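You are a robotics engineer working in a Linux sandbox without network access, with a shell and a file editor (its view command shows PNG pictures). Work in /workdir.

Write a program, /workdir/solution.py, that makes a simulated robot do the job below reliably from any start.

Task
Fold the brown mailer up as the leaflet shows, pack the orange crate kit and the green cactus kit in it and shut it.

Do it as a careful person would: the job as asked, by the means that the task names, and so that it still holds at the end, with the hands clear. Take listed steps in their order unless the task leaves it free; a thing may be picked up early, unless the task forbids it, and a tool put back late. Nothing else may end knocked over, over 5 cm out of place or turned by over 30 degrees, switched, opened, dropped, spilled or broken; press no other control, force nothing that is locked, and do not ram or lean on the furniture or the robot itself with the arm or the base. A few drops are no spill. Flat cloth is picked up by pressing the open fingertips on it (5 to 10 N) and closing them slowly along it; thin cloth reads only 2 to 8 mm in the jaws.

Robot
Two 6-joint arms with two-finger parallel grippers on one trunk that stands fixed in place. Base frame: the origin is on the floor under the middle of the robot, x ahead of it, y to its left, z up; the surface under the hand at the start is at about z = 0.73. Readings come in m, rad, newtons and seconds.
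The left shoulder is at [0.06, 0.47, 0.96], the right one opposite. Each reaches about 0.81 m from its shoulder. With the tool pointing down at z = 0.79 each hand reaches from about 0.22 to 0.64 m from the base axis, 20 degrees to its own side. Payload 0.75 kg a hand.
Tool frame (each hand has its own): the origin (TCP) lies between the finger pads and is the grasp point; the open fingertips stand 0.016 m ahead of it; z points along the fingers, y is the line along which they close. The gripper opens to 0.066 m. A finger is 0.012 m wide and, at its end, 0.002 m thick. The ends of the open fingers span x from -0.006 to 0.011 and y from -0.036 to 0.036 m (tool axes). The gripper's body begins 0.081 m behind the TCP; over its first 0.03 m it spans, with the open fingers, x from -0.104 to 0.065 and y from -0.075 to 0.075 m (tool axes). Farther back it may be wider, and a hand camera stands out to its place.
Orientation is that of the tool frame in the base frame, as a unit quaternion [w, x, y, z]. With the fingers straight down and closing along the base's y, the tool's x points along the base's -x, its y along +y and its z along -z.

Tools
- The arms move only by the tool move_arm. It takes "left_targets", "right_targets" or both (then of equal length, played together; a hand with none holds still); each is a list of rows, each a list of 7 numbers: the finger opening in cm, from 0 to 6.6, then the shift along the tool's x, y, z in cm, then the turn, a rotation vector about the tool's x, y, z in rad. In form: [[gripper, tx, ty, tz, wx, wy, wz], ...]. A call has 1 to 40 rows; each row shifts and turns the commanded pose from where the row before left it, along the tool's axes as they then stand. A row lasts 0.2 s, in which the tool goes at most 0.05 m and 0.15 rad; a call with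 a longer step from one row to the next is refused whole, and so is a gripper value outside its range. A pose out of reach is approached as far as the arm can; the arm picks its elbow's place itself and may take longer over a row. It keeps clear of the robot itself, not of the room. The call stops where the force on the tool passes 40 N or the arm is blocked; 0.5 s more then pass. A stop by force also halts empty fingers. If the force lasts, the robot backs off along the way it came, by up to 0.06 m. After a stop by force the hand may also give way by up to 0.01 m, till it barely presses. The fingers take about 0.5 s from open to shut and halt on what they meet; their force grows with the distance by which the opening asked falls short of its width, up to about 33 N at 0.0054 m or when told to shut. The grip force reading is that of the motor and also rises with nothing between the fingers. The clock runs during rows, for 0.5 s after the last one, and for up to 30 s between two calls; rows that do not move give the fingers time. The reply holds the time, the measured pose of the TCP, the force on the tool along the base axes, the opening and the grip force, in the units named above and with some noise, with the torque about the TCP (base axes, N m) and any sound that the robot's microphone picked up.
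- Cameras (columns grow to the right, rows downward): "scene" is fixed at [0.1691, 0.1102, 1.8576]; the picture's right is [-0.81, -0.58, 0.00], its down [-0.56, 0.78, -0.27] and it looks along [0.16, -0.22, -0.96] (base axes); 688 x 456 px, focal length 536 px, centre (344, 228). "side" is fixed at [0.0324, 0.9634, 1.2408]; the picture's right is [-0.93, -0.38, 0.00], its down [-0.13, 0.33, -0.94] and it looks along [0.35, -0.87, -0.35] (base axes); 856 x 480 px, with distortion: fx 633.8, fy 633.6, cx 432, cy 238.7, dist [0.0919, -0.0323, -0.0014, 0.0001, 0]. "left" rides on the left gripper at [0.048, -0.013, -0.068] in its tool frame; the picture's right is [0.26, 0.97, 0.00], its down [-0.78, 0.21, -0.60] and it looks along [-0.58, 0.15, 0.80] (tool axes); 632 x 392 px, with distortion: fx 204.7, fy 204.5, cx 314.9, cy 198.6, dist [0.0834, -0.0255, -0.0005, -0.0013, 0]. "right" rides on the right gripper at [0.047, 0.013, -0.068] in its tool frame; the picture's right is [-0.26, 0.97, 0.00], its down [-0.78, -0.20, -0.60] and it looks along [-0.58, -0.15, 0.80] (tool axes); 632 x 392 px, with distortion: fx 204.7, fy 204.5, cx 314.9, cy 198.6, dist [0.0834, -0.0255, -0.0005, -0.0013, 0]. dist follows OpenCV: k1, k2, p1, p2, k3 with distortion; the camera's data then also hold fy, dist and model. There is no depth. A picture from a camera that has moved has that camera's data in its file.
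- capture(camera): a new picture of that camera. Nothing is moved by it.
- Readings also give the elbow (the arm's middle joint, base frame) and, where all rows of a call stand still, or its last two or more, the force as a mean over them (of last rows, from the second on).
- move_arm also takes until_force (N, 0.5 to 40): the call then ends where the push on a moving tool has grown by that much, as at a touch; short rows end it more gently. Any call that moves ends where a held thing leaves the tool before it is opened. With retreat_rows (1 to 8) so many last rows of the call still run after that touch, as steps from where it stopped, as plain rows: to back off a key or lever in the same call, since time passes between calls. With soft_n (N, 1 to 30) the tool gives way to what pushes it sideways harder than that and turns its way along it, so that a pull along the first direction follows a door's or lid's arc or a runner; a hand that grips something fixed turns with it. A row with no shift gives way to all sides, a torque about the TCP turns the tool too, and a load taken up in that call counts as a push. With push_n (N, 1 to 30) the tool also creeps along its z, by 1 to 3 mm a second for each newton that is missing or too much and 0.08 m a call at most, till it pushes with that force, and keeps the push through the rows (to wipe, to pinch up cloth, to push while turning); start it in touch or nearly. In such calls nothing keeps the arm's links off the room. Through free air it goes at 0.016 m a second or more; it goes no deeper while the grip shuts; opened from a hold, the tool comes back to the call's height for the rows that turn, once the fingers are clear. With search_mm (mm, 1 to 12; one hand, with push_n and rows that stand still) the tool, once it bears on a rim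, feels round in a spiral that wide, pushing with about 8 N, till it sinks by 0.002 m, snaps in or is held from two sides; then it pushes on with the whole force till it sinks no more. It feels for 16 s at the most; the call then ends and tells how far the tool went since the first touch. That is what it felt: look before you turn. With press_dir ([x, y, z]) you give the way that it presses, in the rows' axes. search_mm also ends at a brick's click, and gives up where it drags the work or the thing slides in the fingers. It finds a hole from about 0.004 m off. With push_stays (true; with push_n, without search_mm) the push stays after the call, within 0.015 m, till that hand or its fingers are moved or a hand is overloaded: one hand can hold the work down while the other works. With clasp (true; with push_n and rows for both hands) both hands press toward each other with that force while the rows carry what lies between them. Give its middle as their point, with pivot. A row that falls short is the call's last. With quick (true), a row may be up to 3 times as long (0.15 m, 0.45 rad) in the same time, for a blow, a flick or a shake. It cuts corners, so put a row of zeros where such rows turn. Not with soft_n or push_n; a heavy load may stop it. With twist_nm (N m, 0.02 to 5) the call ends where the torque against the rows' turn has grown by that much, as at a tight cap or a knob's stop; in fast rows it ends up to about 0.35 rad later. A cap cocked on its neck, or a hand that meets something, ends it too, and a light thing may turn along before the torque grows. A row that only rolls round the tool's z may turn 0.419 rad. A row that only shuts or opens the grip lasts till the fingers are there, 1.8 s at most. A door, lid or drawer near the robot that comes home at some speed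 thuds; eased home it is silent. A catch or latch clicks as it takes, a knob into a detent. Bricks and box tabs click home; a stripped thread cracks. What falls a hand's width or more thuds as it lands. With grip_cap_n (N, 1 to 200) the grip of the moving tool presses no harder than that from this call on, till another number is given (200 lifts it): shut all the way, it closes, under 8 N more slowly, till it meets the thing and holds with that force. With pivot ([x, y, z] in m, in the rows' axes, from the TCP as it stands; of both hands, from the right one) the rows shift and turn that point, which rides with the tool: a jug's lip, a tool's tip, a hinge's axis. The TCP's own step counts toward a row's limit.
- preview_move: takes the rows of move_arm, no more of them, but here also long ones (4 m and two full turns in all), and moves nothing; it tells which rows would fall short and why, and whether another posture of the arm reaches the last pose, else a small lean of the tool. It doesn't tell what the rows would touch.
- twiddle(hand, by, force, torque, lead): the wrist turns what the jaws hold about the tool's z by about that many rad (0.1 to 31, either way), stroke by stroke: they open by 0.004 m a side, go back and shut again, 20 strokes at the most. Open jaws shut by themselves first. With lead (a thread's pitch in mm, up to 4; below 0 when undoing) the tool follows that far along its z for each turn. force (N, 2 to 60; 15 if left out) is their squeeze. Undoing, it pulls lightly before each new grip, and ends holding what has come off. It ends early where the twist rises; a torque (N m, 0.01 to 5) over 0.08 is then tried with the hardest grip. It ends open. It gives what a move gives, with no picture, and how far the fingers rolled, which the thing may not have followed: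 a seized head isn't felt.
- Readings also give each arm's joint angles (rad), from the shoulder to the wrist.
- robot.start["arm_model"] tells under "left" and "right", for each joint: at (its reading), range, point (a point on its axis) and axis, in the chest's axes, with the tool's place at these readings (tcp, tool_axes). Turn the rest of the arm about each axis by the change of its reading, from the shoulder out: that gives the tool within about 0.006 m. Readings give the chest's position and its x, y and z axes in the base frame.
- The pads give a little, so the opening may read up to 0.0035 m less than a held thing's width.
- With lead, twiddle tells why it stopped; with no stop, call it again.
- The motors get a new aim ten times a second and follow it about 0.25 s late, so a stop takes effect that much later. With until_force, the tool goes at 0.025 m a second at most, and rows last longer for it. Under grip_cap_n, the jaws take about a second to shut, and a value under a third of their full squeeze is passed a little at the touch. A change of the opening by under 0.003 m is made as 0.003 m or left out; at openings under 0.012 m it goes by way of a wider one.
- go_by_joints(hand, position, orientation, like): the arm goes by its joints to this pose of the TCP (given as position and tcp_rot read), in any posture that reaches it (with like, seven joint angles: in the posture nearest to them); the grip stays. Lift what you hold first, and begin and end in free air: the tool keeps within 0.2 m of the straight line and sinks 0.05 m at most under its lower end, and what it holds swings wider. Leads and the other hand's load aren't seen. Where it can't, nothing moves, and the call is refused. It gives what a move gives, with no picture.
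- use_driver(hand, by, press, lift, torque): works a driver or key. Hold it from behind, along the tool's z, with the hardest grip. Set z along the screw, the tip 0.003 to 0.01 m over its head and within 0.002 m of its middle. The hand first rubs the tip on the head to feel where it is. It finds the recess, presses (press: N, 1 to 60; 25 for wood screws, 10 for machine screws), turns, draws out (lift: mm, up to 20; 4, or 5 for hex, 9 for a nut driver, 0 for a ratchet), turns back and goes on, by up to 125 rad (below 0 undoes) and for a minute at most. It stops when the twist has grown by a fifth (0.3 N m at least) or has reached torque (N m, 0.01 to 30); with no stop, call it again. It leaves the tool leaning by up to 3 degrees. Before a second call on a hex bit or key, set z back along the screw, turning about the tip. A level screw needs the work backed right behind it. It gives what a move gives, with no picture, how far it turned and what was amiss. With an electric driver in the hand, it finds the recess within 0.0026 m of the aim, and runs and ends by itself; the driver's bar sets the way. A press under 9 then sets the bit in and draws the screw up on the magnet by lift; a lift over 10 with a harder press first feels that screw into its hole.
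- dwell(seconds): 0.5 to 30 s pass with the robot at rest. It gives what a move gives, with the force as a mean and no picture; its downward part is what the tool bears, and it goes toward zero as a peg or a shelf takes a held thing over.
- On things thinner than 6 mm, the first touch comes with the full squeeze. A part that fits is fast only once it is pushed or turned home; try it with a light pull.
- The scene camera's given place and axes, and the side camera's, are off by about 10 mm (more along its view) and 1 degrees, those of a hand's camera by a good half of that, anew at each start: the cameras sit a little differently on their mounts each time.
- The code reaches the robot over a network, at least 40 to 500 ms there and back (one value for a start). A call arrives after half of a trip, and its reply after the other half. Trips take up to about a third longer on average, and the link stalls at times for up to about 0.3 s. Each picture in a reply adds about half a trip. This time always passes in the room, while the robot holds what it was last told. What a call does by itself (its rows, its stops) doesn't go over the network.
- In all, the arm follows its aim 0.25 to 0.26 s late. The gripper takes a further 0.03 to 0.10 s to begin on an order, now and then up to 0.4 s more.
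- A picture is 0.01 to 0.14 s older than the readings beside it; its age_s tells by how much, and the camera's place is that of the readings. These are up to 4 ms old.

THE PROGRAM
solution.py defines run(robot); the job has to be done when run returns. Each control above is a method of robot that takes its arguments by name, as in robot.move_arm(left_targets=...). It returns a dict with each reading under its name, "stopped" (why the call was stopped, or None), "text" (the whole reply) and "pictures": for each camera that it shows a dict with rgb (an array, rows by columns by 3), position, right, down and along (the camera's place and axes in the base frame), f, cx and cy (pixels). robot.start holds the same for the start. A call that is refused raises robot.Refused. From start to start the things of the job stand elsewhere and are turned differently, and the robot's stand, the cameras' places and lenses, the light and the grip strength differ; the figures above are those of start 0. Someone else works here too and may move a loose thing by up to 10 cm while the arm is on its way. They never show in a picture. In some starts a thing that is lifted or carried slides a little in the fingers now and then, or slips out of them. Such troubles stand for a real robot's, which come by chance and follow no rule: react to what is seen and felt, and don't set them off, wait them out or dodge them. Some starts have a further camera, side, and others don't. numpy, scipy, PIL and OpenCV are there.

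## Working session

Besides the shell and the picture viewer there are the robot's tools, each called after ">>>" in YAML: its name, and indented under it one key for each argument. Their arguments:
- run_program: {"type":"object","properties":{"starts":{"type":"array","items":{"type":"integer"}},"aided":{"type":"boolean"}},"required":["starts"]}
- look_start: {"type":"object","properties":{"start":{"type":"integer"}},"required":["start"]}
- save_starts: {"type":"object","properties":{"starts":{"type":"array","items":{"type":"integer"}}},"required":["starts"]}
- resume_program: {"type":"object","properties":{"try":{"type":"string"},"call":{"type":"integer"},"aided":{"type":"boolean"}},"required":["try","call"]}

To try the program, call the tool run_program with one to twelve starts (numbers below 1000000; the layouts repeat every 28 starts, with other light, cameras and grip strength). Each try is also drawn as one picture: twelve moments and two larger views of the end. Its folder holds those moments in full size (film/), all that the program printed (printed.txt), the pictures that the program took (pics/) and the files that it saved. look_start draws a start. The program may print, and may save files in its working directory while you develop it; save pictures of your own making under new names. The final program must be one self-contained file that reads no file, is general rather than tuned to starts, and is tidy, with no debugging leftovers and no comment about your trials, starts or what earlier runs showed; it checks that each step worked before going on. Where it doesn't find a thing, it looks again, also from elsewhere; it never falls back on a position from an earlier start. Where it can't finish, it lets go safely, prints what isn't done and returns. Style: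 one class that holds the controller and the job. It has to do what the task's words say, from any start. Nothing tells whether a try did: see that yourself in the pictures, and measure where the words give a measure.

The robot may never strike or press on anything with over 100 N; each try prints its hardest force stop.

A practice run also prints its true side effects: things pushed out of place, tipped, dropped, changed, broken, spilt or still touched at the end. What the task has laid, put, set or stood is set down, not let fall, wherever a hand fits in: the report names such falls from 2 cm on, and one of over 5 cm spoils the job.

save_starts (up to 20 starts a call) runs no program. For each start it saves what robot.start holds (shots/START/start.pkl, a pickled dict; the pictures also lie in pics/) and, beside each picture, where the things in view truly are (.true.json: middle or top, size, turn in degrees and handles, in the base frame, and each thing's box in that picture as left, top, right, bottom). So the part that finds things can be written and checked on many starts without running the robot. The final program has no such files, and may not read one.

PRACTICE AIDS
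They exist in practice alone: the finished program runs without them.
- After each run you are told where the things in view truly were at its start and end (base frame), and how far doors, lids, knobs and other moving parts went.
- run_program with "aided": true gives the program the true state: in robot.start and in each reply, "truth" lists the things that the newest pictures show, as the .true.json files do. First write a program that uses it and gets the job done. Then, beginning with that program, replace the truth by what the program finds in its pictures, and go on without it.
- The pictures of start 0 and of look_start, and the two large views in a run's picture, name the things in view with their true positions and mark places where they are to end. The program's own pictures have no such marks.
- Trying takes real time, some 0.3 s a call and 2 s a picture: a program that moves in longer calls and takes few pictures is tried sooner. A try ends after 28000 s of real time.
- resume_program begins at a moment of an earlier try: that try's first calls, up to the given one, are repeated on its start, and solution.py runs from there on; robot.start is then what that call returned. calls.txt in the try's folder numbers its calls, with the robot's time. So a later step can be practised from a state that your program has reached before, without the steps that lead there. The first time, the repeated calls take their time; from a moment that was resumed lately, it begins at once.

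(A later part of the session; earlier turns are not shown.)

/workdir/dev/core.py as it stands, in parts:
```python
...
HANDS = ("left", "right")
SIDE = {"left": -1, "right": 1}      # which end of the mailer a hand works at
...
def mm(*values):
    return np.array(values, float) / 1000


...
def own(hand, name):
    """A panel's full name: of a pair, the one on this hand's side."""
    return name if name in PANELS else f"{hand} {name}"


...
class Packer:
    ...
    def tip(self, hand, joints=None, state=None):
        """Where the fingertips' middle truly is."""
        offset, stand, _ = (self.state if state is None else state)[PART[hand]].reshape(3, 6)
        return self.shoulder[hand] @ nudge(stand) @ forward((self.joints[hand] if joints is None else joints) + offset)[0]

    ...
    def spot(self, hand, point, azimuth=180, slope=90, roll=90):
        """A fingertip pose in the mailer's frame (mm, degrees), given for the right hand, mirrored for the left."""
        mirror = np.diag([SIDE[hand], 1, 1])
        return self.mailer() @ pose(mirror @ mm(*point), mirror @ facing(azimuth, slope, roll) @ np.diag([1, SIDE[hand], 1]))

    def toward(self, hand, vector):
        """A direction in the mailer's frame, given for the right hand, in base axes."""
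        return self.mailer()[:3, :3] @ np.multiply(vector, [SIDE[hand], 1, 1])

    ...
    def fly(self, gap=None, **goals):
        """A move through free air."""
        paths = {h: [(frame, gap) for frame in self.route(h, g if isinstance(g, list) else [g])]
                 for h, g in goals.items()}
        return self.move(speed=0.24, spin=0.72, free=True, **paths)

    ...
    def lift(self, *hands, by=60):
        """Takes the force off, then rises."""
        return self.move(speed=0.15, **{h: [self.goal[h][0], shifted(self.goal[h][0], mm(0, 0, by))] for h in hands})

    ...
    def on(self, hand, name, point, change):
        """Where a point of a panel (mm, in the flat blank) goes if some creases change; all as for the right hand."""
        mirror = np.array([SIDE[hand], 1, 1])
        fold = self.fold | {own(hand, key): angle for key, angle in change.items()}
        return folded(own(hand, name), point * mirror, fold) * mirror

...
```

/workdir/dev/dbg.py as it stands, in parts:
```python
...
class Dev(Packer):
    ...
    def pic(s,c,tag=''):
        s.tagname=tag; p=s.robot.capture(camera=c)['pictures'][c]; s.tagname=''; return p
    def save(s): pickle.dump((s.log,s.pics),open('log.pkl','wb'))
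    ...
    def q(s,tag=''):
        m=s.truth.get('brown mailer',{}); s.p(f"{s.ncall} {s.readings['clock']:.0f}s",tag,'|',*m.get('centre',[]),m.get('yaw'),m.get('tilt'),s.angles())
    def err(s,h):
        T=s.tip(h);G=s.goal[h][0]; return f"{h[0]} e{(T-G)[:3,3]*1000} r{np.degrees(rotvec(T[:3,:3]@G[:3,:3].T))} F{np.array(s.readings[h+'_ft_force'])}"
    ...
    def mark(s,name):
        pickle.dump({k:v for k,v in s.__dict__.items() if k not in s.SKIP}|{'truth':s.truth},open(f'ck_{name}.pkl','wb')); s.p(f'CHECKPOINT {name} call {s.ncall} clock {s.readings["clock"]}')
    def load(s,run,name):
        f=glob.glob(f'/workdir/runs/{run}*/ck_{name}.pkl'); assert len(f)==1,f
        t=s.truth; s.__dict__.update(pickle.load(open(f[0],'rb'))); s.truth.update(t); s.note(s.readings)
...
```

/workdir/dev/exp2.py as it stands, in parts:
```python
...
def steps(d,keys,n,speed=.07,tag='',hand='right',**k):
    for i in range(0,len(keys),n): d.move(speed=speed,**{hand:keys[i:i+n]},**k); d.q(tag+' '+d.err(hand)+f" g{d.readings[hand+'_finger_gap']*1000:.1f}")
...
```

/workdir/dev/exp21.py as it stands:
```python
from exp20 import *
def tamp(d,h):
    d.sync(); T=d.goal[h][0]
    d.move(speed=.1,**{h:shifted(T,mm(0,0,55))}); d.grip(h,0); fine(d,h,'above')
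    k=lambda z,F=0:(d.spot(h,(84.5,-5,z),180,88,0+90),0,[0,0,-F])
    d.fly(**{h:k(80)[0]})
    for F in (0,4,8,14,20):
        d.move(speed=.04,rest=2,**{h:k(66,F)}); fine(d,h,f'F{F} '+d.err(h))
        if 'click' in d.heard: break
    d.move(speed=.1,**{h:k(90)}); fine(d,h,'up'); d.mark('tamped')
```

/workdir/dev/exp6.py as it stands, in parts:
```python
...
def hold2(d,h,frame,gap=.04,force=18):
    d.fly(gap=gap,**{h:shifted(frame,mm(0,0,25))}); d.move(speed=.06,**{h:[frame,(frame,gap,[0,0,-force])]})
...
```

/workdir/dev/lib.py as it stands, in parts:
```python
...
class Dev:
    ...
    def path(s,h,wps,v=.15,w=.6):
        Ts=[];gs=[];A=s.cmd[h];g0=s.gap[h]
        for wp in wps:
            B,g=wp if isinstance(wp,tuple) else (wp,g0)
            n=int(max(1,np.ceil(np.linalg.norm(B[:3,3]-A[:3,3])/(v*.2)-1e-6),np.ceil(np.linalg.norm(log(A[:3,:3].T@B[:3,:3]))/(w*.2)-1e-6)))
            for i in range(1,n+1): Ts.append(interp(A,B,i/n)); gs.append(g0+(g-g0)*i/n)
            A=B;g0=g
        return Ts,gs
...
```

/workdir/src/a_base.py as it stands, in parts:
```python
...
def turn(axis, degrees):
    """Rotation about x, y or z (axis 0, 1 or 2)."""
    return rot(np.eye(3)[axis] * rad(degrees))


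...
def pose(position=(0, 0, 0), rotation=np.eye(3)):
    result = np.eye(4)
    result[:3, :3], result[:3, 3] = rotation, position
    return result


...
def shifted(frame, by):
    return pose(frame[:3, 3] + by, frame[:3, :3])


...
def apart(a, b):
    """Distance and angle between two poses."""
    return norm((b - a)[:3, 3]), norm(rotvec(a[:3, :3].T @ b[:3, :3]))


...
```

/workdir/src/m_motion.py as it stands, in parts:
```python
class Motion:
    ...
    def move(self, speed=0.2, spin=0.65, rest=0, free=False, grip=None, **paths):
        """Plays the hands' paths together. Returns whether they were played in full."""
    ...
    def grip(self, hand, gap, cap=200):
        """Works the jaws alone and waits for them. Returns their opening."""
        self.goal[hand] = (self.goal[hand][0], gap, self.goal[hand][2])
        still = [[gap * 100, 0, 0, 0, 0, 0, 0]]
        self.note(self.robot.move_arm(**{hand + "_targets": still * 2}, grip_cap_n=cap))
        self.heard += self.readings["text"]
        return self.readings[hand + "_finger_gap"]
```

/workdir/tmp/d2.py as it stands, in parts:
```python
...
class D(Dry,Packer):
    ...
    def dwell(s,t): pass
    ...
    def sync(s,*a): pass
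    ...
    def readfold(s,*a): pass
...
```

```bash
cd /workdir && cat > dev/exp23.py <<'E'
from exp22 import *
def lower(d,top=103,lid=50):
    d.sync(); d.readfold('back','lid','tuck','left wing','right wing'); l0=d.fold['lid']; w={h:d.fold[own(h,'wing')] for h in HANDS}
    at=lambda h,a,l,off=0:d.spot(h,d.on(h,'wing',(76.5+30,119.5+76,-2-off),{'wing':a,'lid':l}),180,48,90)
    d.fly(gap=0,**{h:[shifted(at(h,w[h],l0,30),mm(0,0,40)),at(h,w[h],l0,14)] for h in HANDS})
    def both(keys,tag): d.move(speed=.05,**{h:[at(h,*k(h)) for k in keys] for h in HANDS}); d.q(tag+' '+d.err('left')+d.err('right'))
    both([lambda h,s=s:(w[h]+s*(top-w[h]),l0) for s in np.linspace(0,1,5)],'in')
    for a,b in((l0,20),(20,35),(35,lid)): both([lambda h,l=l:(top,l) for l in np.linspace(a,b,4)[1:]],'down')
    d.fold|={'lid':lid,'left wing':90,'right wing':90}
    both([lambda h:(90,lid),lambda h:(90,lid,25)],'off'); d.mark('lowered')
def insert(d,h='right',top=118,s=33):
    o=HANDS[h=='left']; d.sync(); d.readfold('lid','tuck'); l0,u0=d.fold['lid'],d.fold['tuck']
    at=lambda l,u,off=0:d.spot(h,d.on(h,'tuck',(10,229.5+s,-2-off),{'tuck':u,'lid':l}),100,50,0)
    d.fly(gap=0,**{h:[d.spot(h,(130,-80,190),150,65,45),at(l0,u0,25)]})
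    hold2(d,o,d.spot(o,(81,0,68),180,60,0),gap=.03,force=10); d.q('held '+d.err(o))
    steps(d,[at(l0,u0)]+[at(l,u) for l,u in zip(np.linspace(l0,54,6)[1:],np.linspace(u0,top,6)[1:])]+[at(60,top),at(66,top-4)],2,hand=h,speed=.04,tag='tuck')
    d.move(speed=.06,**{h:[at(66,100),at(66,100,20)]}); d.q('off'); d.mark('inserted')
def shut(d,h='right'):
    o=HANDS[h=='left']; d.sync(); d.readfold('lid'); l0=d.fold['lid']
    at=lambda l,off=0:d.spot(h,d.on(h,'lid',(0,119.5+92,-2-off),{'lid':l}),100,70,0)
    d.fly(**{h:[shifted(d.goal[h][0],mm(0,0,50)),at(l0,20)]}); steps(d,[at(l) for l in np.linspace(l0,80,4)],4,hand=h,speed=.05); d.lift(o)
    steps(d,[at(90),(at(90),0,[0,0,-6]),(at(90),0,[0,0,-12])],1,hand=h,speed=.04,rest=2); d.lift(h,by=80); d.q('shut'); d.dwell(10); d.q('later'); d.pic(h); d.pic('scene'); d.mark('shut')
def all2(d): lower(d); insert(d); shut(d)
E
S="d.begin(.41,-.027,-98); d.fold=dict(X.BOX,tuck=41,lid=1)|{'left wing':50,'right wing':48}"
dev/D exp23 "$S" "X.lower(d)" "X.insert(d)" "d.fold.update(lid=66,tuck=100)" "X.shut(d)"
cat > solution.py <<'E'
import sys; sys.path.insert(0,'/workdir/dev')
from dbg import *
import exp23 as X
def run(robot):
    d=Dev(robot)
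    try: d.load('060_start49','winged'); d.ncall=323; d.heard=''; X.all2(d)
    except RuntimeError: pass
    finally: d.save()
E
```

```text
15 shut:21>fly:608 r 6 HANDS 11 cmd 11 
16 shut:21>steps:8 r 6 HANDS 6 cmd 12
17 shut:21>lift:617 l 5 HANDS 4 cmd 4
18 shut:22>steps:8 r 3 HANDS 6 cmd 6
19 shut:22>steps:8 r 1 HANDS 9 cmd 18
20 shut:22>steps:8 r 1 HANDS 9 cmd 27
21 shut:22>lift:617 r 5 HANDS 5 cmd 5
```

```bash
cd /workdir && python3 - <<'E'
s=open('dev/exp23.py').read()
s=s.replace("    d.fly(**{h:[shifted(d.goal[h][0],mm(0,0,50)),at(l0,20)]}); steps(d,[at(l) for l in np.linspace(l0,80,4)],4,hand=h,speed=.05); d.lift(o)","    d.lift(o,by=30); d.fly(**{h:[shifted(d.goal[h][0],mm(0,0,50)),at(l0,20)],o:d.spot(o,(190,0,130),180,65,0)}); steps(d,[at(l) for l in np.linspace(l0,80,4)],2,hand=h,speed=.05)")
open('dev/exp23.py','w').write(s)
E
S="d.begin(.41,-.027,-98); d.fold=dict(X.BOX,tuck=41,lid=1)|{'left wing':50,'right wing':48}"
dev/D exp23 "$S" "X.lower(d)" "X.insert(d)" "d.fold.update(lid=66,tuck=100)" "X.shut(d)"
```

```text
(no output)
```

>>> resume_program:
  try: "060_start49"
  call: 323
  aided: true

```text
start 49: the program ran to its end; ended at 648 s after 25 calls; force stops 0; side effects: none; picture: runs/061_start49/film.png
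truly, at the start (base frame, m): brown mailer middle [0.297, -0.045, 0.731], turned -93.0 degrees; orange crate kit middle [0.491, 0.193, 0.738], turned -96.0 degrees; brown mailer inside top [0.301, -0.046, 0.733], turned -93.0 degrees; green cactus kit middle [0.346, 0.296, 0.739], turned -103.0 degrees; pink-potted cactus middle [0.43, 0.365, 0.753], turned -81.0 degrees; blue-potted cactus middle [0.49, 0.365, 0.745], turned -63.0 degrees; yellow-potted cactus middle [0.49, 0.425, 0.747], turned -72.0 degrees; red-potted cactus middle [0.43, 0.425, 0.745], turned -90.0 degrees; white-potted cactus middle [0.55, 0.365, 0.749], turned -45.0 degrees; black-potted cactus middle [0.55, 0.425, 0.753], turned -54.0 degrees; bare slate base middle [0.487, 0.55, 0.738], turned -90.0 degrees; brown mailer front wall middle [0.209, -0.04, 0.731], turned to 0.0 degrees (shut 90.0, open 0.0); brown mailer right outer wall middle [0.29, -0.165, 0.731], turned to -0.0 degrees (shut 90.0, open 0.0); brown mailer back wall middle [0.385, -0.051, 0.731], turned to -0.0 degrees (shut 90.0, open 0.0); brown mailer right front ear middle [0.204, -0.15, 0.731], turned to -0.0 degrees (shut 90.0, open 0.0); brown mailer right wall top middle [0.288, -0.2, 0.731], turned to 0.0 degrees (shut 90.0, open 0.0)
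truly, at the end (base frame, m): brown mailer middle [0.386, -0.01, 0.731], turned -86.0 degrees; orange crate kit middle [0.376, -0.04, 0.741], turned -176.0 degrees; brown mailer inside top [0.39, -0.01, 0.733], turned -86.0 degrees; green cactus kit middle [0.373, 0.019, 0.742], turned -178.0 degrees; brown mailer tuck flap middle [0.432, -0.007, 0.927], turned to 35.7 degrees (shut 90.0, open 0.0); brown mailer right wall top middle [0.392, -0.095, 0.795], turned to 82.6 degrees (shut 90.0, open 0.0); brown mailer right lid wing middle [0.435, -0.099, 0.85], turned to 48.0 degrees (shut 90.0, open 0.0); brown mailer front wall middle [0.33, -0.014, 0.763], turned to 89.5 degrees (shut 90.0, open 0.0); brown mailer lid middle [0.446, -0.006, 0.849], turned to -1.5 degrees (shut 90.0, open 0.0); brown mailer right inner wall middle [0.392, -0.091, 0.764], turned to 96.7 degrees (shut 90.0, open 0.0); brown mailer left wall top middle [0.38, 0.075, 0.795], turned to 80.9 degrees (shut 90.0, open 0.0); brown mailer left front ear middle [0.349, 0.073, 0.762], turned to 89.5 degrees (shut 90.0, open 0.0); brown mailer right outer wall middle [0.393, -0.098, 0.763], turned to 89.6 degrees (shut 90.0, open 0.0); brown mailer left lid wing middle [0.421, 0.085, 0.85], turned to 49.3 degrees (shut 90.0, open 0.0); brown mailer right back ear middle [0.424, -0.093, 0.762], turned to 89.5 degrees (shut 90.0, open 0.0); brown mailer left outer wall middle [0.38, 0.078, 0.763], turned to 89.6 degrees (shut 90.0, open 0.0)
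truly, parts that move: brown mailer front wall turns from 90 (shut) to 0 (open) degrees: 0 at the start, 0 to 89.5 on the way, 89.5 at the end; brown mailer right outer wall turns from 90 (shut) to 0 (open) degrees: -0 at the start, -0 to 89.6 on the way, 89.6 at the end; brown mailer back wall turns from 90 (shut) to 0 (open) degrees: -0 at the start, -0 to 91.2 on the way, 89.4 at the end; brown mailer right front ear turns from 90 (shut) to 0 (open) degrees: -0 at the start, -0 to -0 on the way, -0 at the end; brown mailer right wall top turns from 90 (shut) to 0 (open) degrees: 0 at the start, 0 to 82.6 on the way, 82.6 at the end; brown mailer left wall top turns from 90 (shut) to 0 (open) degrees: 80.6 at the start, 80.6 to 80.9 on the way, 80.9 at the end; brown mailer right inner wall turns from 90 (shut) to 0 (open) degrees: 97.2 at the start, 96.7 to 97.2 on the way, 96.7 at the end; brown mailer left inner wall turns from 90 (shut) to 0 (open) degrees: 98.7 at the start, 98.4 to 98.7 on the way, 98.4 at the end
```

```bash
cd /workdir && dev/K 61
```

```text
325 598s in l e[3.2 3.8 -0.7] F[-9.3 9.2 1.4]r e[1.1 -2.5 -1.4] F[-7.7 -8.2 0.] | 0.379 -0.021 -98.0 0 bw=91 llw=50 lid=3 rlw=48 tf=41
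326 600s down l e[6. 5.3 -0.8] F[10.9 -4.5 -3.1]r e[5.2 -2. -1.1] F[8.1 2.9 -2.7] | 0.362 -0.018 -98.0 0 bw=91 llw=50 lid=4 rlw=48 tf=41
327 601s down l e[7.8 5.3 1.4] F[7.2 -2. -0.8]r e[6.7 -1.9 1.9] F[2.1 -2.2 3.4] | 0.349 -0.016 -98.0 0 bw=91 llw=50 lid=4 rlw=48 tf=41
328 602s down l e[8.4 5.7 2.3] F[2.3 2.5 4.6]r e[7.1 -2.2 2.] F[2.1 -3.5 4.3] | 0.338 -0.014 -98.0 0 bw=91 llw=50 lid=3 rlw=48
329 604s off l e[-2.9 -3.2 -0.1] F[8. -6.7 -4.6]r e[0.3 4.5 1.8] F[5.7 5.9 -5.3] | 0.329 -0.013 -96.0 0 bw=91 llw=50 lid=2 rlw=48
CHECKPOINT lowered call 329 clock 603.7
332 612s held l e[5.3 0.2 -3.1] F[0.1 1. 7.9] | 0.348 -0.037 -62.0 0 bw=90 fw=90 llw=49 lid=-3 rlw=48 tf=44
333 614s tuck r e[-0.3 -0.2 1.7] F[1.9 4.6 2.4] g0.0 | 0.349 -0.037 -61.0 0 bw=89 fw=90 llw=49 lid=-1 rlw=48 tf=45
334 617s tuck r e[0.7 1.3 1.6] F[-0.3 0.5 3.4] g0.0 | 0.349 -0.037 -61.0 0 bw=89 fw=90 llw=49 lid=-1 rlw=48 tf=45
335 619s tuck r e[1. 1.6 1.3] F[1.5 0.9 3.6] g0.0 | 0.349 -0.037 -61.0 0 bw=89 fw=90 llw=49 lid=-1 tf=45
336 620s tuck r e[2.1 1.8 1.2] F[0.6 1. 3.5] g0.0 | 0.349 -0.037 -61.0 0 bw=89 fw=90 llw=49 lid=-1 tf=45
337 622s off | 0.349 -0.037 -61.0 0 bw=89 fw=90 llw=49 lid=-1 tf=45
CHECKPOINT inserted call 337 clock 621.5
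340 628s r e[-0. 2.3 -2.1] F[7.1 9.7 -1.4] g0.0 | 0.386 -0.01 -86.0 0 bw=89 fw=90 llw=49 lid=-2 rlw=48 tf=36
341 631s r e[0.7 2.8 0.3] F[0.9 1. 3.6] g0.0 | 0.386 -0.01 -86.0 0 bw=89 fw=90 lid=-2 rlw=48 tf=36
342 632s r e[0.8 2.5 0.3] F[1.6 0.9 4.] g0.0 | 0.386 -0.01 -86.0 0 bw=89 fw=90 lid=-2 rlw=48
343 634s r e[-2. -2.4 -8.3] F[0.4 0.1 2.5] g0.0 | 0.386 -0.01 -86.0 0 bw=89 fw=90 lid=-2 rlw=48
344 635s r e[-5.9 -8.6 -16.8] F[0.5 0.4 2.5] g0.0 | 0.386 -0.01 -86.0 0 bw=89 fw=90 lid=-2 rlw=48
345 637s shut | 0.386 -0.01 -86.0 0 fw=90 llw=49 lid=-2 rlw=48 tf=36
346 648s later | 0.386 -0.01 -86.0 0 fw=90 llw=49 lid=-2 rlw=48 tf=36
CHECKPOINT shut call 348 clock 647.5
```

```bash
cd /workdir && cat > dev/exp24.py <<'E'
from exp23 import *
def wings(d,heading=238,top=135,pt=(116,182)):
    d.sync(); d.readfold('back','lid','tuck','left wing','right wing')
    at=lambda h,a,back=0:nip(d,h,'wing',pt,heading,{'wing':a},back=back)
    w={h:d.fold.get(own(h,'wing'),0) for h in HANDS}
    d.fly(gap=.04,**{h:[at(h,w[h],55),at(h,w[h])] for h in HANDS}); d.move(rest=5,**{h:(at(h,w[h]),0) for h in HANDS}); d.q('pinched '+G(d,'left')+G(d,'right'))
    r=.6*(top-15)
    for h in HANDS:
        steps(d,[at(h,a) for a in np.linspace(w[h],top,13)[1:]],6,hand=h); steps(d,[at(h,a) for a in np.linspace(top,45,8)[1:]],7,hand=h); d.fold[own(h,'wing')]=45
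    d.move(**{h:[at(h,a) for a in (55,65)] for h in HANDS})
    d.move(rest=3,**{h:(at(h,65),.03) for h in HANDS}); d.move(speed=.15,**{h:at(h,65,55) for h in HANDS}); d.q('winged'); d.mark('winged')
E
S="d.begin(.375,-.02,-92); d.fold=dict(X.BOX,lid=-3)"
for a in 242,135 236,135 232,140 ; do echo $a; dev/D exp24 "$S" "X.wings(d,$a)"; done
```

```text
242,135
4 wings:9>steps:8 l 12 left REACH q3=0.50 l.rail/tuck=-0
5 wings:9>steps:8 l 14 l.rail/tuck=2
7 wings:9>steps:8 r 12 r.rail/tuck=-0
8 wings:9>steps:8 r 14 r.rail/tuck=2
236,135
4 wings:9>steps:8 l 12 left REACH q3=0.43 l.rail/tuck=0
7 wings:9>steps:8 r 12 r.rail/tuck=0
232,140
4 wings:9>steps:8 l 12 left REACH q3=0.20 left Q2LIM 1.25 l.rail/tuck=0
5 wings:9>steps:8 l 14 left REACH q3=0.51 l.rail/tuck=6
7 wings:9>steps:8 r 12 r.rail/tuck=0
8 wings:9>steps:8 r 14 JUMP 0.50 r.rail/tuck=6
```

```bash
cd /workdir && cat >> dev/exp24.py <<'E'
def lower(d,top=105,lid=50,dd=24):
    d.sync(); d.readfold('back','lid','tuck','left wing','right wing'); l0=d.fold['lid']; w={h:d.fold[own(h,'wing')] for h in HANDS}
    at=lambda h,a,l,off=0:d.spot(h,d.on(h,'wing',(76.5+dd,119.5+74,-2-off),{'wing':a,'lid':l}),180,45,90)
    d.fly(gap=0,**{h:[shifted(at(h,w[h],l0,45),mm(0,0,45)),at(h,w[h],l0,14)] for h in HANDS})
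    def both(keys,tag): d.move(speed=.05,**{h:[at(h,*k(h)) for k in keys] for h in HANDS}); d.q(tag+' '+d.err('left')+d.err('right'))
    both([lambda h,s=s:(w[h]+s*(top-w[h]),l0) for s in np.linspace(0,1,5)],'in')
    for a,b in((l0,20),(20,35),(35,lid)): both([lambda h,l=l:(top,l) for l in np.linspace(a,b,4)[1:]],'down')
    d.fold|={'lid':lid,'left wing':90,'right wing':90}
    both([lambda h:(90,lid),lambda h:(90,lid,25)],'off'); d.mark('lowered')
def all3(d): wings(d,242,126); lower(d)
E
S="d.begin(.371,-.023,-96); d.fold=dict(X.BOX,lid=-8)"
dev/D exp24 "$S" "X.wings(d,242,126)" "d.fold.update({'left wing':66,'right wing':66})" "X.lower(d)"
cat > solution.py <<'E'
import sys; sys.path.insert(0,'/workdir/dev')
from dbg import *
import exp24 as X
def run(robot):
    d=Dev(robot)
    try: d.load('060_start49','packed'); d.ncall=302; d.heard=''; X.all3(d)
    except RuntimeError: pass
    finally: d.save()
E
```

```text
4 wings:9>steps:8 l 12 l.rail/tuck=7
7 wings:9>steps:8 r 12 r.rail/tuck=7
```

>>> resume_program:
  try: "060_start49"
  call: 302
  aided: true

```text
start 49: the program ran to its end; ended at 587 s after 17 calls; force stops 0; side effects: none; picture: runs/062_start49/film.png
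truly, at the start (base frame, m): brown mailer middle [0.297, -0.045, 0.731], turned -93.0 degrees; orange crate kit middle [0.491, 0.193, 0.738], turned -96.0 degrees; brown mailer inside top [0.301, -0.046, 0.733], turned -93.0 degrees; green cactus kit middle [0.346, 0.296, 0.739], turned -103.0 degrees; pink-potted cactus middle [0.43, 0.365, 0.753], turned -81.0 degrees; blue-potted cactus middle [0.49, 0.365, 0.745], turned -63.0 degrees; yellow-potted cactus middle [0.49, 0.425, 0.747], turned -72.0 degrees; red-potted cactus middle [0.43, 0.425, 0.745], turned -90.0 degrees; white-potted cactus middle [0.55, 0.365, 0.749], turned -45.0 degrees; black-potted cactus middle [0.55, 0.425, 0.753], turned -54.0 degrees; bare slate base middle [0.487, 0.55, 0.738], turned -90.0 degrees; brown mailer front wall middle [0.209, -0.04, 0.731], turned to 0.0 degrees (shut 90.0, open 0.0); brown mailer right outer wall middle [0.29, -0.165, 0.731], turned to -0.0 degrees (shut 90.0, open 0.0); brown mailer back wall middle [0.385, -0.051, 0.731], turned to -0.0 degrees (shut 90.0, open 0.0); brown mailer right front ear middle [0.204, -0.15, 0.731], turned to -0.0 degrees (shut 90.0, open 0.0); brown mailer right wall top middle [0.288, -0.2, 0.731], turned to 0.0 degrees (shut 90.0, open 0.0)
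truly, at the end (base frame, m): brown mailer middle [0.371, -0.021, 0.731], turned -98.0 degrees; orange crate kit middle [0.357, -0.046, 0.741], turned 172.0 degrees; brown mailer inside top [0.375, -0.021, 0.733], turned -98.0 degrees; green cactus kit middle [0.369, 0.008, 0.742], turned 170.0 degrees; brown mailer left wall top middle [0.383, 0.064, 0.795], turned to 80.8 degrees (shut 90.0, open 0.0); brown mailer right wall top middle [0.359, -0.105, 0.795], turned to 82.5 degrees (shut 90.0, open 0.0); brown mailer right lid wing middle [0.4, -0.113, 0.852], turned to 63.1 degrees (shut 90.0, open 0.0); brown mailer left lid wing middle [0.425, 0.06, 0.852], turned to 63.6 degrees (shut 90.0, open 0.0); brown mailer left outer wall middle [0.383, 0.067, 0.763], turned to 89.6 degrees (shut 90.0, open 0.0); brown mailer left inner wall middle [0.382, 0.06, 0.765], turned to 98.4 degrees (shut 90.0, open 0.0); brown mailer right outer wall middle [0.358, -0.108, 0.763], turned to 89.6 degrees (shut 90.0, open 0.0); brown mailer left front ear middle [0.351, 0.068, 0.762], turned to 89.5 degrees (shut 90.0, open 0.0); brown mailer right inner wall middle [0.359, -0.101, 0.764], turned to 96.8 degrees (shut 90.0, open 0.0); brown mailer left back ear middle [0.414, 0.059, 0.762], turned to 89.5 degrees (shut 90.0, open 0.0); brown mailer right back ear middle [0.39, -0.109, 0.762], turned to 89.5 degrees (shut 90.0, open 0.0); brown mailer lid middle [0.433, -0.029, 0.849], turned to -6.6 degrees (shut 90.0, open 0.0)
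truly, parts that move: brown mailer front wall turns from 90 (shut) to 0 (open) degrees: 0 at the start, 0 to 89.5 on the way, 89.5 at the end; brown mailer right outer wall turns from 90 (shut) to 0 (open) degrees: -0 at the start, -0 to 89.6 on the way, 89.6 at the end; brown mailer back wall turns from 90 (shut) to 0 (open) degrees: -0 at the start, -0 to 89.6 on the way, 89.6 at the end; brown mailer right front ear turns from 90 (shut) to 0 (open) degrees: -0 at the start, -0 to -0 on the way, -0 at the end; brown mailer right wall top turns from 90 (shut) to 0 (open) degrees: 0 at the start, 0 to 82.5 on the way, 82.5 at the end; brown mailer left wall top turns from 90 (shut) to 0 (open) degrees: 80.6 at the start, 80.6 to 80.8 on the way, 80.8 at the end; brown mailer right inner wall turns from 90 (shut) to 0 (open) degrees: 97.2 at the start, 96.8 to 97.2 on the way, 96.8 at the end; brown mailer left inner wall turns from 90 (shut) to 0 (open) degrees: 98.7 at the start, 98.4 to 98.7 on the way, 98.4 at the end
```

```bash
cd /workdir && dev/K 62
```

```text
304 552s pinched g1.8 f32.9 g1.8 f32.7 | 0.371 -0.023 -96.0 0 lid=-8 rlw=-5 tf=-1
305 555s l e[-0.2 0.9 1.] F[-6.5 8.6 2.7] g1.8 | 0.372 -0.023 -96.0 1 llw=63 lid=-8 rlw=-6 tf=-1
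306 558s l e[-0.5 -1.5 1.1] F[-6.5 13.6 0.9] g1.8 | 0.372 -0.023 -96.0 1 bw=90 llw=126 lid=-8 rlw=-5 tf=-1
307 562s l e[0. 0.5 2.] F[-3.1 3.1 2.5] g1.8 | 0.372 -0.023 0.733 -96.0 1 llw=46 lid=-8 rlw=-5 tf=-1
308 565s r e[-0. 0.7 1.8] F[-4.9 -6.2 1.6] g1.8 | 0.371 -0.022 -97.0 0 llw=47 lid=-9 rlw=58 tf=-1
309 568s r e[-0.1 -0.7 1.8] F[-7.8 -11. 1.6] g1.8 | 0.372 -0.022 -97.0 0 bw=90 llw=46 lid=-8 rlw=124 tf=-1
310 571s r e[1.1 1.6 1.6] F[6.8 7.4 -0.8] g1.8 | 0.373 -0.022 -97.0 0 llw=46 lid=-8 rlw=44 tf=-1
313 576s winged | 0.372 -0.023 -97.0 0 llw=64 lid=-8 rlw=63 tf=-1
CHECKPOINT winged call 313 clock 575.7
315 580s in l e[4.1 4.2 -1.4] F[-8.1 8.9 1.1]r e[4.8 -3.3 -0.3] F[-6.7 -7.7 2.7] | 0.373 -0.022 -97.0 0 llw=94 lid=-8 rlw=93 tf=-1
316 582s down l e[2.4 1.6 -0.7] F[9. -5.5 -4.4]r e[1.6 -1.8 -1.] F[8.1 3.4 -3.5] | 0.368 -0.021 -98.0 0 llw=96 lid=-5 rlw=93 tf=-1
317 584s down l e[1.3 -0.8 1.8] F[3.4 -1.3 -0.8]r e[1.2 -0.7 0.1] F[2.3 -0.4 3.9] | 0.369 -0.021 -98.0 0 llw=92 lid=-6 rlw=90 tf=-1
318 585s down l e[2.1 -0.6 2.1] F[1.4 -0.3 3.]r e[0.7 -1.6 0.8] F[1.9 0.3 3.6] | 0.371 -0.021 -98.0 0 fw=90 llw=64 lid=-7 rlw=63
319 586s off l e[-1. -2.9 0.7] F[6.4 -5.9 -5.]r e[-1.4 1.5 0.8] F[6.5 4.8 -3.6] | 0.371 -0.021 -98.0 0 fw=90 llw=64 lid=-7 rlw=63
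CHECKPOINT lowered call 319 clock 586.5
```

```bash
cd /workdir && cat > dev/exp25.py <<'E'
from exp24 import *
def wings(d,heading=242,last=254,lid=46,tilt=10,top=93):
    d.sync(); d.readfold('back','lid','tuck','left wing','right wing'); l0=d.fold['lid']
    def at(h,a,l,back=0):
        s=np.clip((l-l0)/(lid-l0),0,1)
        return nip(d,h,'wing',(113,187),heading+s*(last-heading),{'wing':a,'lid':l})@pose(rotation=turn(0,-SIDE[h]*tilt*np.clip(a/top,0,1)))@pose(mm(0,0,-back))
    w={h:d.fold.get(own(h,'wing'),0) for h in HANDS}
    d.fly(gap=.04,**{h:[at(h,w[h],l0,55),at(h,w[h],l0)] for h in HANDS}); d.move(rest=5,**{h:(at(h,w[h],l0),0) for h in HANDS}); d.q('pinched '+G(d,'left')+G(d,'right'))
    def both(keys,tag): d.move(speed=.07,**{h:[at(h,*k(h)) for k in keys] for h in HANDS}); d.q(tag+' '+d.err('left')+d.err('right')); d.fold.update({own(h,'wing'):keys[-1](h)[0] for h in HANDS},lid=keys[-1]('left')[1])
    both([lambda h,s=s:(w[h]+s*(top-w[h]),l0) for s in np.linspace(0,1,9)],'in')
    for a,b in((l0,15),(15,30),(30,lid)): both([lambda h,l=l:(top,l) for l in np.linspace(a,b,4)[1:]],'down')
    d.move(rest=3,**{h:(at(h,top,lid),.02) for h in HANDS}); d.q('let go'); d.move(speed=.15,**{h:at(h,top,lid,45) for h in HANDS}); d.q('lowered')
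    d.fly(**{h:d.spot(h,(190,-60,190),160,60,45) for h in HANDS}); d.q('away'); d.mark('lowered')
E
S="d.begin(.371,-.023,-96); d.fold=dict(X.BOX,lid=-8)"
for a in 242,254,46,10 242,254,46,-10 242,262,46,10; do echo $a; dev/D exp25 "$S" "X.wings(d,$a)"; done
```

```text
242,254,46,10
8 wings:12 lr 2 r.cam/plate=10
242,254,46,-10
3 wings:10>both:9 lr 17 HANDS 0 cmd 0
4 wings:11>both:9 lr 3 HANDS 0 cmd 0
5 wings:11>both:9 lr 3 HANDS 0 cmd 0
6 wings:11>both:9 lr 3 HANDS 0 cmd 0
7 wings:12 lr 1 HANDS 0 cmd 0 l.d405/tuck=8 r.d405/tuck=8
8 wings:12 lr 2 HANDS 0 cmd 0 
9 wings:13>fly:608 lr 14 HANDS 1 cmd 1 
242,262,46,10
```

```bash
cd /workdir && cat > solution.py <<'E'
import sys; sys.path.insert(0,'/workdir/dev')
from dbg import *
import exp25 as X
def run(robot):
    d=Dev(robot)
    try: d.load('060_start49','packed'); d.ncall=302; d.heard=''; X.wings(d,242,261,46,10)
    except RuntimeError: pass
    finally: d.save()
E
```

```text
(no output)
```

>>> resume_program:
  try: "060_start49"
  call: 302
  aided: true

```text
start 49: the program ran to its end; ended at 567 s after 9 calls; force stops 0; side effects: none; picture: runs/063_start49/film.png
truly, at the start (base frame, m): brown mailer middle [0.297, -0.045, 0.731], turned -93.0 degrees; orange crate kit middle [0.491, 0.193, 0.738], turned -96.0 degrees; brown mailer inside top [0.301, -0.046, 0.733], turned -93.0 degrees; green cactus kit middle [0.346, 0.296, 0.739], turned -103.0 degrees; pink-potted cactus middle [0.43, 0.365, 0.753], turned -81.0 degrees; blue-potted cactus middle [0.49, 0.365, 0.745], turned -63.0 degrees; yellow-potted cactus middle [0.49, 0.425, 0.747], turned -72.0 degrees; red-potted cactus middle [0.43, 0.425, 0.745], turned -90.0 degrees; white-potted cactus middle [0.55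, 0.365, 0.749], turned -45.0 degrees; black-potted cactus middle [0.55, 0.425, 0.753], turned -54.0 degrees; bare slate base middle [0.487, 0.55, 0.738], turned -90.0 degrees; brown mailer front wall middle [0.209, -0.04, 0.731], turned to 0.0 degrees (shut 90.0, open 0.0); brown mailer right outer wall middle [0.29, -0.165, 0.731], turned to -0.0 degrees (shut 90.0, open 0.0); brown mailer back wall middle [0.385, -0.051, 0.731], turned to -0.0 degrees (shut 90.0, open 0.0); brown mailer right front ear middle [0.204, -0.15, 0.731], turned to -0.0 degrees (shut 90.0, open 0.0); brown mailer right wall top middle [0.288, -0.2, 0.731], turned to 0.0 degrees (shut 90.0, open 0.0)
truly, at the end (base frame, m): brown mailer middle [0.373, -0.023, 0.731], turned -94.0 degrees; orange crate kit middle [0.36, -0.049, 0.741], turned 176.0 degrees; brown mailer inside top [0.377, -0.023, 0.733], turned -94.0 degrees; green cactus kit middle [0.369, 0.007, 0.742], turned 176.0 degrees; brown mailer left lid wing middle [0.395, 0.058, 0.839], turned to 78.1 degrees (shut 90.0, open 0.0); brown mailer right lid wing middle [0.383, -0.106, 0.839], turned to 77.7 degrees (shut 90.0, open 0.0); brown mailer left wall top middle [0.379, 0.062, 0.795], turned to 80.9 degrees (shut 90.0, open 0.0); brown mailer right wall top middle [0.367, -0.108, 0.795], turned to 82.5 degrees (shut 90.0, open 0.0); brown mailer tuck flap middle [0.384, -0.023, 0.925], turned to -1.2 degrees (shut 90.0, open 0.0); brown mailer left outer wall middle [0.379, 0.066, 0.763], turned to 89.6 degrees (shut 90.0, open 0.0); brown mailer right outer wall middle [0.367, -0.111, 0.763], turned to 89.6 degrees (shut 90.0, open 0.0); brown mailer left inner wall middle [0.379, 0.059, 0.765], turned to 98.4 degrees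 (shut 90.0, open 0.0); brown mailer right inner wall middle [0.368, -0.104, 0.764], turned to 96.8 degrees (shut 90.0, open 0.0); brown mailer left back ear middle [0.41, 0.06, 0.761], turned to 89.5 degrees (shut 90.0, open 0.0); brown mailer right back ear middle [0.398, -0.11, 0.761], turned to 89.5 degrees (shut 90.0, open 0.0); brown mailer lid middle [0.411, -0.025, 0.846], turned to 18.4 degrees (shut 90.0, open 0.0)
truly, parts that move: brown mailer front wall turns from 90 (shut) to 0 (open) degrees: 0 at the start, 0 to 89.4 on the way, 89.4 at the end; brown mailer right outer wall turns from 90 (shut) to 0 (open) degrees: -0 at the start, -0 to 89.6 on the way, 89.6 at the end; brown mailer back wall turns from 90 (shut) to 0 (open) degrees: -0 at the start, -0 to -0 on the way, -0 at the end; brown mailer right front ear turns from 90 (shut) to 0 (open) degrees: -0 at the start, -0 to -0 on the way, -0 at the end; brown mailer right wall top turns from 90 (shut) to 0 (open) degrees: 0 at the start, 0 to 82.5 on the way, 82.5 at the end; brown mailer right lid wing turns from 90 (shut) to 0 (open) degrees: -4.6 at the start, -4.8 to 92.7 on the way, 77.7 at the end; brown mailer left lid wing turns from 90 (shut) to 0 (open) degrees: 0.1 at the start, -0.3 to 92.9 on the way, 78.1 at the end; brown mailer left wall top turns from 90 (shut) to 0 (open) degrees: 80.8 at the start, 80.8 to 80.9 on the way, 80.9 at the end
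```

```bash
cd /workdir && dev/K 63
```

```text
304 552s pinched g1.8 f32.9 g1.8 f32.7 | 0.371 -0.023 -96.0 0 lid=-8 rlw=-5 tf=-1
305 556s in l e[-1.5 0. 1.5] F[-3.4 4.4 4.]r e[1.3 -2.1 1.4] F[-3.3 -9. 3.5] | 0.37 -0.024 -96.0 0 llw=90 lid=-9 rlw=89 tf=-1
306 557s down l e[2.2 -9.4 8.9] F[4.9 -8.6 -0.3]r e[6.3 -0.9 8.1] F[-1.5 -3.3 13.] | 0.37 -0.024 -97.0 0 llw=91 lid=5 rlw=91 tf=-1
307 559s down l e[2.6 -8.5 9.] F[-0.2 1. 10.3]r e[9.7 -1.2 12.6] F[0.5 -2.5 14.1] | 0.37 -0.023 0.735 -97.0 3 llw=92 lid=20 rlw=92 tf=-1
308 560s down l e[0.3 -5.8 2.5] F[0.3 -0.6 7.9]r e[7.3 -0. 10.] F[-0.4 0.6 10.3] | 0.371 -0.023 0.738 -97.0 6 llw=93 lid=42 rlw=93
309 562s let go | 0.374 -0.023 -95.0 0 llw=84 lid=21 rlw=84
310 564s lowered | 0.373 -0.023 -94.0 0 fw=89 llw=78 lid=18 rlw=78 tf=-1
311 567s away | 0.373 -0.023 -94.0 0 llw=78 rlw=78 tf=-1
CHECKPOINT lowered call 311 clock 567.0
```

```bash
cd /workdir && cat > dev/exp26.py <<'E'
from exp25 import *
def tuck(d,h,x=62,s=28,heading=170,tilt=8,top=113,up=-1):
    d.sync(); d.readfold('back','lid','tuck'); l0,u0=d.fold['lid'],d.fold['tuck']
    def at(l,u,back=0): return nip(d,h,'tuck',(x,229.5+s),heading,{'tuck':u,'lid':l},up)@pose(rotation=turn(0,-up*SIDE[h]*tilt))@pose(mm(0,0,-back))
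    d.fly(gap=.04,**{h:[shifted(at(l0,u0,70),mm(0,0,15)),at(l0,u0,40)]}); d.move(speed=.1,**{h:at(l0,u0)}); d.q('at '+d.err(h)); d.pic(h); d.grip(h,0); d.q('pinched '+G(d,h)+d.err(h))
    for (la,ua),(lb,ub) in zip(*(lambda k:(k,k[1:]))([(l0,u0),(45,u0),(48,60),(50,100),(52,top),(60,top),(67,top-3)])):
        n=int(max(abs(lb-la),abs(ub-ua))/8)+2
        steps(d,[at(l,u) for l,u in zip(np.linspace(la,lb,n)[1:],np.linspace(ua,ub,n)[1:])],20,hand=h,speed=.06); d.fold.update(lid=lb,tuck=ub)
    d.mark('in'); d.pic(h); d.grip(h,.014); d.q('opened'); d.move(speed=.06,**{h:at(67,top-3,45)}); d.q('out'); d.mark('inserted')
def press(d,h):
    d.sync(); d.readfold('lid'); l0=d.fold['lid']
    at=lambda l,off=0:d.spot(h,d.on(h,'lid',(10,119.5+92,-2-off),{'lid':l}),180,70,90)
    d.fly(gap=0,**{h:[shifted(at(l0,20),d.toward(h,mm(110,0,40))),at(l0,20)]}); steps(d,[at(l) for l in np.linspace(l0,84,4)],2,hand=h,speed=.05)
    steps(d,[at(90),(at(90),0,[0,0,-6]),(at(90),0,[0,0,-12])],1,hand=h,speed=.04,rest=2); d.lift(h,by=80); d.q('shut'); d.dwell(10); d.q('later'); d.pic(h); d.pic('scene'); d.mark('shut')
E
S="d.begin(.373,-.023,-94); d.fold=dict(X.BOX,lid=18)|{'left wing':88,'right wing':88}; d.fly(**{h:d.spot(h,(190,-60,190),160,60,45) for h in HANDS})"
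for a in "'right'" "'left'" "'right',heading=160" ; do echo $a; dev/D exp26 "$S" "X.tuck(d,$a)"; done;  dev/D exp26 "$S" "X.tuck(d,'right',tilt=-8)" | tail -4
```

```text
'right'
Traceback (most recent call last):
  File "/workdir/tmp/d2.py", line 20, in <module>
    print('==',f); exec(f if '(' in f or '=' in f else f'X.{f}(d)'); print(d.rows*.2,'s')
  File "<string>", line 1, in <module>
  File "/workdir/dev/exp26.py", line 3, in tuck
KeyError: 'tuck'
'left'
Traceback (most recent call last):
  File "/workdir/tmp/d2.py", line 20, in <module>
    print('==',f); exec(f if '(' in f or '=' in f else f'X.{f}(d)'); print(d.rows*.2,'s')
  File "<string>", line 1, in <module>
  File "/workdir/dev/exp26.py", line 3, in tuck
KeyError: 'tuck'
'right',heading=160
Traceback (most recent call last):
  File "/workdir/tmp/d2.py", line 20, in <module>
    print('==',f); exec(f if '(' in f or '=' in f else f'X.{f}(d)'); print(d.rows*.2,'s')
  File "<string>", line 1, in <module>
  File "/workdir/dev/exp26.py", line 3, in tuck
KeyError: 'tuck'
    print('==',f); exec(f if '(' in f or '=' in f else f'X.{f}(d)'); print(d.rows*.2,'s')
  File "<string>", line 1, in <module>
  File "/workdir/dev/exp26.py", line 3, in tuck
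KeyError: 'tuck'
```

```bash
cd /workdir && S="d.begin(.373,-.023,-94); d.fold=dict(X.BOX,lid=18,tuck=0)|{'left wing':88,'right wing':88}; d.fly(**{h:d.spot(h,(190,-60,190),160,60,45) for h in HANDS})"
for a in "'right'" "'left'" "'right',heading=160" ; do echo $a; dev/D exp26 "$S" "X.tuck(d,$a)"; done; echo minus;  dev/D exp26 "$S" "X.tuck(d,'right',tilt=-8)" | tail -4
```

```text
'right'
9 tuck:8>steps:8 r 2 right Q6LIM -2.97..-2.91
10 tuck:9 r 4 right Q6LIM -3.01..-2.98
'left'
'right',heading=160
minus
```

```bash
cd /workdir && cat > solution.py <<'E'
import sys; sys.path.insert(0,'/workdir/dev')
from dbg import *
import exp26 as X
def run(robot):
    d=Dev(robot)
    try: d.load('063_start49','lowered'); d.ncall=311; d.heard=''; X.tuck(d,'right',heading=162); X.press(d,'right')
    except RuntimeError: pass
    finally: d.save()
E
```

```text
(no output)
```

>>> resume_program:
  try: "063_start49"
  call: 311
  aided: true

```text
start 49: the program ran to its end; ended at 584 s after 8 calls; force stops 1, the hardest at 45 N; side effects: mailer flap is still touched; mailer right dust is still touched; picture: runs/064_start49/film.png
truly, at the start (base frame, m): brown mailer middle [0.297, -0.045, 0.731], turned -93.0 degrees; orange crate kit middle [0.491, 0.193, 0.738], turned -96.0 degrees; brown mailer inside top [0.301, -0.046, 0.733], turned -93.0 degrees; green cactus kit middle [0.346, 0.296, 0.739], turned -103.0 degrees; pink-potted cactus middle [0.43, 0.365, 0.753], turned -81.0 degrees; blue-potted cactus middle [0.49, 0.365, 0.745], turned -63.0 degrees; yellow-potted cactus middle [0.49, 0.425, 0.747], turned -72.0 degrees; red-potted cactus middle [0.43, 0.425, 0.745], turned -90.0 degrees; white-potted cactus middle [0.55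, 0.365, 0.749], turned -45.0 degrees; black-potted cactus middle [0.55, 0.425, 0.753], turned -54.0 degrees; bare slate base middle [0.487, 0.55, 0.738], turned -90.0 degrees; brown mailer front wall middle [0.209, -0.04, 0.731], turned to 0.0 degrees (shut 90.0, open 0.0); brown mailer right outer wall middle [0.29, -0.165, 0.731], turned to -0.0 degrees (shut 90.0, open 0.0); brown mailer back wall middle [0.385, -0.051, 0.731], turned to -0.0 degrees (shut 90.0, open 0.0); brown mailer right front ear middle [0.204, -0.15, 0.731], turned to -0.0 degrees (shut 90.0, open 0.0); brown mailer right wall top middle [0.288, -0.2, 0.731], turned to 0.0 degrees (shut 90.0, open 0.0)
truly, at the end (base frame, m): brown mailer middle [0.491, -0.022, 0.821], turned -96.0 degrees; orange crate kit middle [0.477, -0.038, 0.815], turned -163.0 degrees; brown mailer inside top [0.491, -0.021, 0.826], turned -96.0 degrees; green cactus kit middle [0.48, 0.011, 0.803], turned -162.0 degrees; brown mailer right lid wing middle [0.381, -0.092, 0.888], turned to 58.1 degrees (shut 90.0, open 0.0); brown mailer tuck flap middle [0.33, 0.002, 0.874], turned to 78.1 degrees (shut 90.0, open 0.0); brown mailer lid middle [0.393, -0.001, 0.896], turned to 10.4 degrees (shut 90.0, open 0.0); brown mailer right wall top middle [0.423, -0.097, 0.85], turned to 95.1 degrees (shut 90.0, open 0.0); brown mailer left lid wing middle [0.4, 0.086, 0.865], turned to 52.8 degrees (shut 90.0, open 0.0); brown mailer right inner wall middle [0.453, -0.098, 0.841], turned to 85.3 degrees (shut 90.0, open 0.0); brown mailer right outer wall middle [0.452, -0.105, 0.842], turned to 89.6 degrees (shut 90.0, open 0.0); brown mailer right back ear middle [0.463, -0.099, 0.87], turned to 89.5 degrees (shut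 90.0, open 0.0); brown mailer back wall middle [0.477, -0.012, 0.883], turned to 90.8 degrees (shut 90.0, open 0.0); brown mailer front wall middle [0.446, -0.023, 0.776], turned to 89.5 degrees (shut 90.0, open 0.0); brown mailer left wall top middle [0.441, 0.071, 0.827], turned to 95.0 degrees (shut 90.0, open 0.0); brown mailer left back ear middle [0.481, 0.069, 0.848], turned to 89.5 degrees (shut 90.0, open 0.0)
truly, parts that move: brown mailer front wall turns from 90 (shut) to 0 (open) degrees: 0 at the start, 0 to 89.5 on the way, 89.5 at the end; brown mailer right outer wall turns from 90 (shut) to 0 (open) degrees: -0 at the start, -0 to 89.6 on the way, 89.6 at the end; brown mailer back wall turns from 90 (shut) to 0 (open) degrees: -0 at the start, -0 to 90.9 on the way, 90.8 at the end; brown mailer right front ear turns from 90 (shut) to 0 (open) degrees: -0 at the start, -0 to -0 on the way, -0 at the end; brown mailer right wall top turns from 90 (shut) to 0 (open) degrees: 0 at the start, 0 to 96.5 on the way, 95.1 at the end; brown mailer right lid wing turns from 90 (shut) to 0 (open) degrees: -4.6 at the start, -4.8 to 92.7 on the way, 58.1 at the end; brown mailer left lid wing turns from 90 (shut) to 0 (open) degrees: 0.1 at the start, -0.3 to 92.9 on the way, 52.8 at the end; brown mailer left wall top turns from 90 (shut) to 0 (open) degrees: 80.8 at the start, 80.8 to 95.9 on the way, 95 at the end
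```

```bash
cd /workdir && dev/K 64
```

```text
313 572s at r e[-1.4 1. -3.2] F[-1.5 -1.6 -5.7] | 0.373 -0.023 -94.0 0 bw=91 fw=89 llw=78 lid=18 rlw=78 tf=-1
315 574s pinched g1.8 f32.7 r e[-0.3 1.2 -2.] F[-0.6 -0.5 -0.2] | 0.366 -0.025 -86.0 0 bw=91 fw=89 llw=73 lid=16 rlw=70 tf=2
316 576s r e[17.5 -3.4 18.5] F[7.1 -1.4 4.9] g2.0 | 0.354 -0.024 -89.0 0 bw=91 fw=90 llw=73 lid=23 rlw=70 tf=23
317 580s r e[17.7 -0.2 25.4] F[4. -4.2 14.] g2.2 | 0.35 -0.021 -92.0 0 bw=91 fw=90 llw=71 lid=22 rlw=68 tf=87
318 582s r e[2.8 12.3 38.7] F[-2.9 -6.8 32.7] g9.7 | 0.336 -0.008 0.733 -81.0 2 bw=91 fw=90 llw=70 lid=23 rlw=66 tf=98
 STOPPED stopped in row 4 (right hand): the force on the tool passed its limit at 45 N (the readings are from after the
319 584s ABORT | 0.458 -0.017 0.789 -94.0 55 bw=91 fw=90 llw=58 lid=18 rlw=74 tf=89
```

```bash
cd /workdir && cat > dev/exp27.py <<'E'
from exp26 import *
def guard(d,*hs,lim=12):
    for h in hs:
        if apart(d.tip(h),d.goal[h][0])[0]>lim/1000: d.q('JAM'); raise RuntimeError
def wings(d,heading=257,lid=44,tilt=9,top=93,pt=(112,190)):
    d.sync(); d.readfold('back','lid','tuck','left wing','right wing'); l0=d.fold['lid']
    def at(h,a,l,back=0):
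        return nip(d,h,'wing',pt,heading,{'wing':a,'lid':l})@pose(rotation=turn(0,-SIDE[h]*tilt*np.clip((a-60)/(top-60),0,1)))@pose(mm(0,0,-back))
    w={h:d.fold.get(own(h,'wing'),0) for h in HANDS}
    d.fly(gap=.04,**{h:[at(h,w[h],l0,55),at(h,w[h],l0)] for h in HANDS}); d.move(rest=5,**{h:(at(h,w[h],l0),0) for h in HANDS}); d.q('pinched '+G(d,'left')+G(d,'right'))
    def both(keys,tag): d.move(speed=.07,**{h:[at(h,*k(h)) for k in keys] for h in HANDS}); d.q(tag+' '+G(d,'left')+d.err('left')+d.err('right')); d.fold.update({own(h,'wing'):keys[-1](h)[0] for h in HANDS},lid=keys[-1]('left')[1]); guard(d,*HANDS)
    both([lambda h,s=s:(w[h]+s*(top-w[h]),l0) for s in np.linspace(0,1,9)],'in')
    for a,b in((l0,15),(15,30),(30,lid)): both([lambda h,l=l:(top,l) for l in np.linspace(a,b,4)[1:]],'down')
    d.grip('right',.02); d.q('let go'); d.move(speed=.15,right=at('right',top,lid,45)); d.fly(right=d.spot('right',(190,-60,190),160,50,45)); d.q('lowered'); d.mark('lowered')
def tuck(d,h,x=63,s=28,heading=162,top=113,up=-1):
    o=HANDS[h=='left']; d.sync(); d.readfold('back','lid','tuck'); l0,u0=d.fold['lid'],d.fold['tuck']
    def at(l,u,back=0): return nip(d,h,'tuck',(x,229.5+s),heading,{'tuck':u,'lid':l},up)@pose(mm(0,0,-back))
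    d.fly(gap=.04,**{h:[shifted(at(l0,u0,70),mm(0,0,15)),at(l0,u0,40)]}); d.move(speed=.1,**{h:at(l0,u0)}); d.q('at '+d.err(h)); d.pic(h); d.grip(h,0); d.q('pinched '+G(d,h)+d.err(h))
    d.grip(o,.02); d.move(speed=.15,**{o:d.goal[o][0]@pose(mm(0,0,-45))}); d.fly(**{o:d.spot(o,(190,-40,190),170,55,70)}); d.q('alone'); d.mark('alone')
    for (la,ua),(lb,ub) in zip(*(lambda k:(k,k[1:]))([(l0,u0),(48,60),(50,100),(52,top),(60,top),(67,top-3)])):
        n=int(max(abs(lb-la),abs(ub-ua))/8)+2
        steps(d,[at(l,u) for l,u in zip(np.linspace(la,lb,n)[1:],np.linspace(ua,ub,n)[1:])],20,hand=h,speed=.06); d.fold.update(lid=lb,tuck=ub); guard(d,h,lim=15)
    d.mark('in'); d.pic(h); d.grip(h,.014); d.q('opened'); d.move(speed=.06,**{h:at(67,top-3,45)}); d.q('out'); d.mark('inserted')
E
S="d.begin(.371,-.023,-96); d.fold=dict(X.BOX,lid=-8,tuck=0)"
dev/D exp27 "$S" "X.wings(d)" "X.tuck(d,'right')"
cat > solution.py <<'E'
import sys; sys.path.insert(0,'/workdir/dev')
from dbg import *
import exp27 as X
def run(robot):
    d=Dev(robot)
    try: d.load('060_start49','packed'); d.ncall=302; d.heard=''; X.wings(d); X.tuck(d,'right'); X.press(d,'right')
    except RuntimeError: pass
    finally: d.save()
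E
```

```text
(no output)
```

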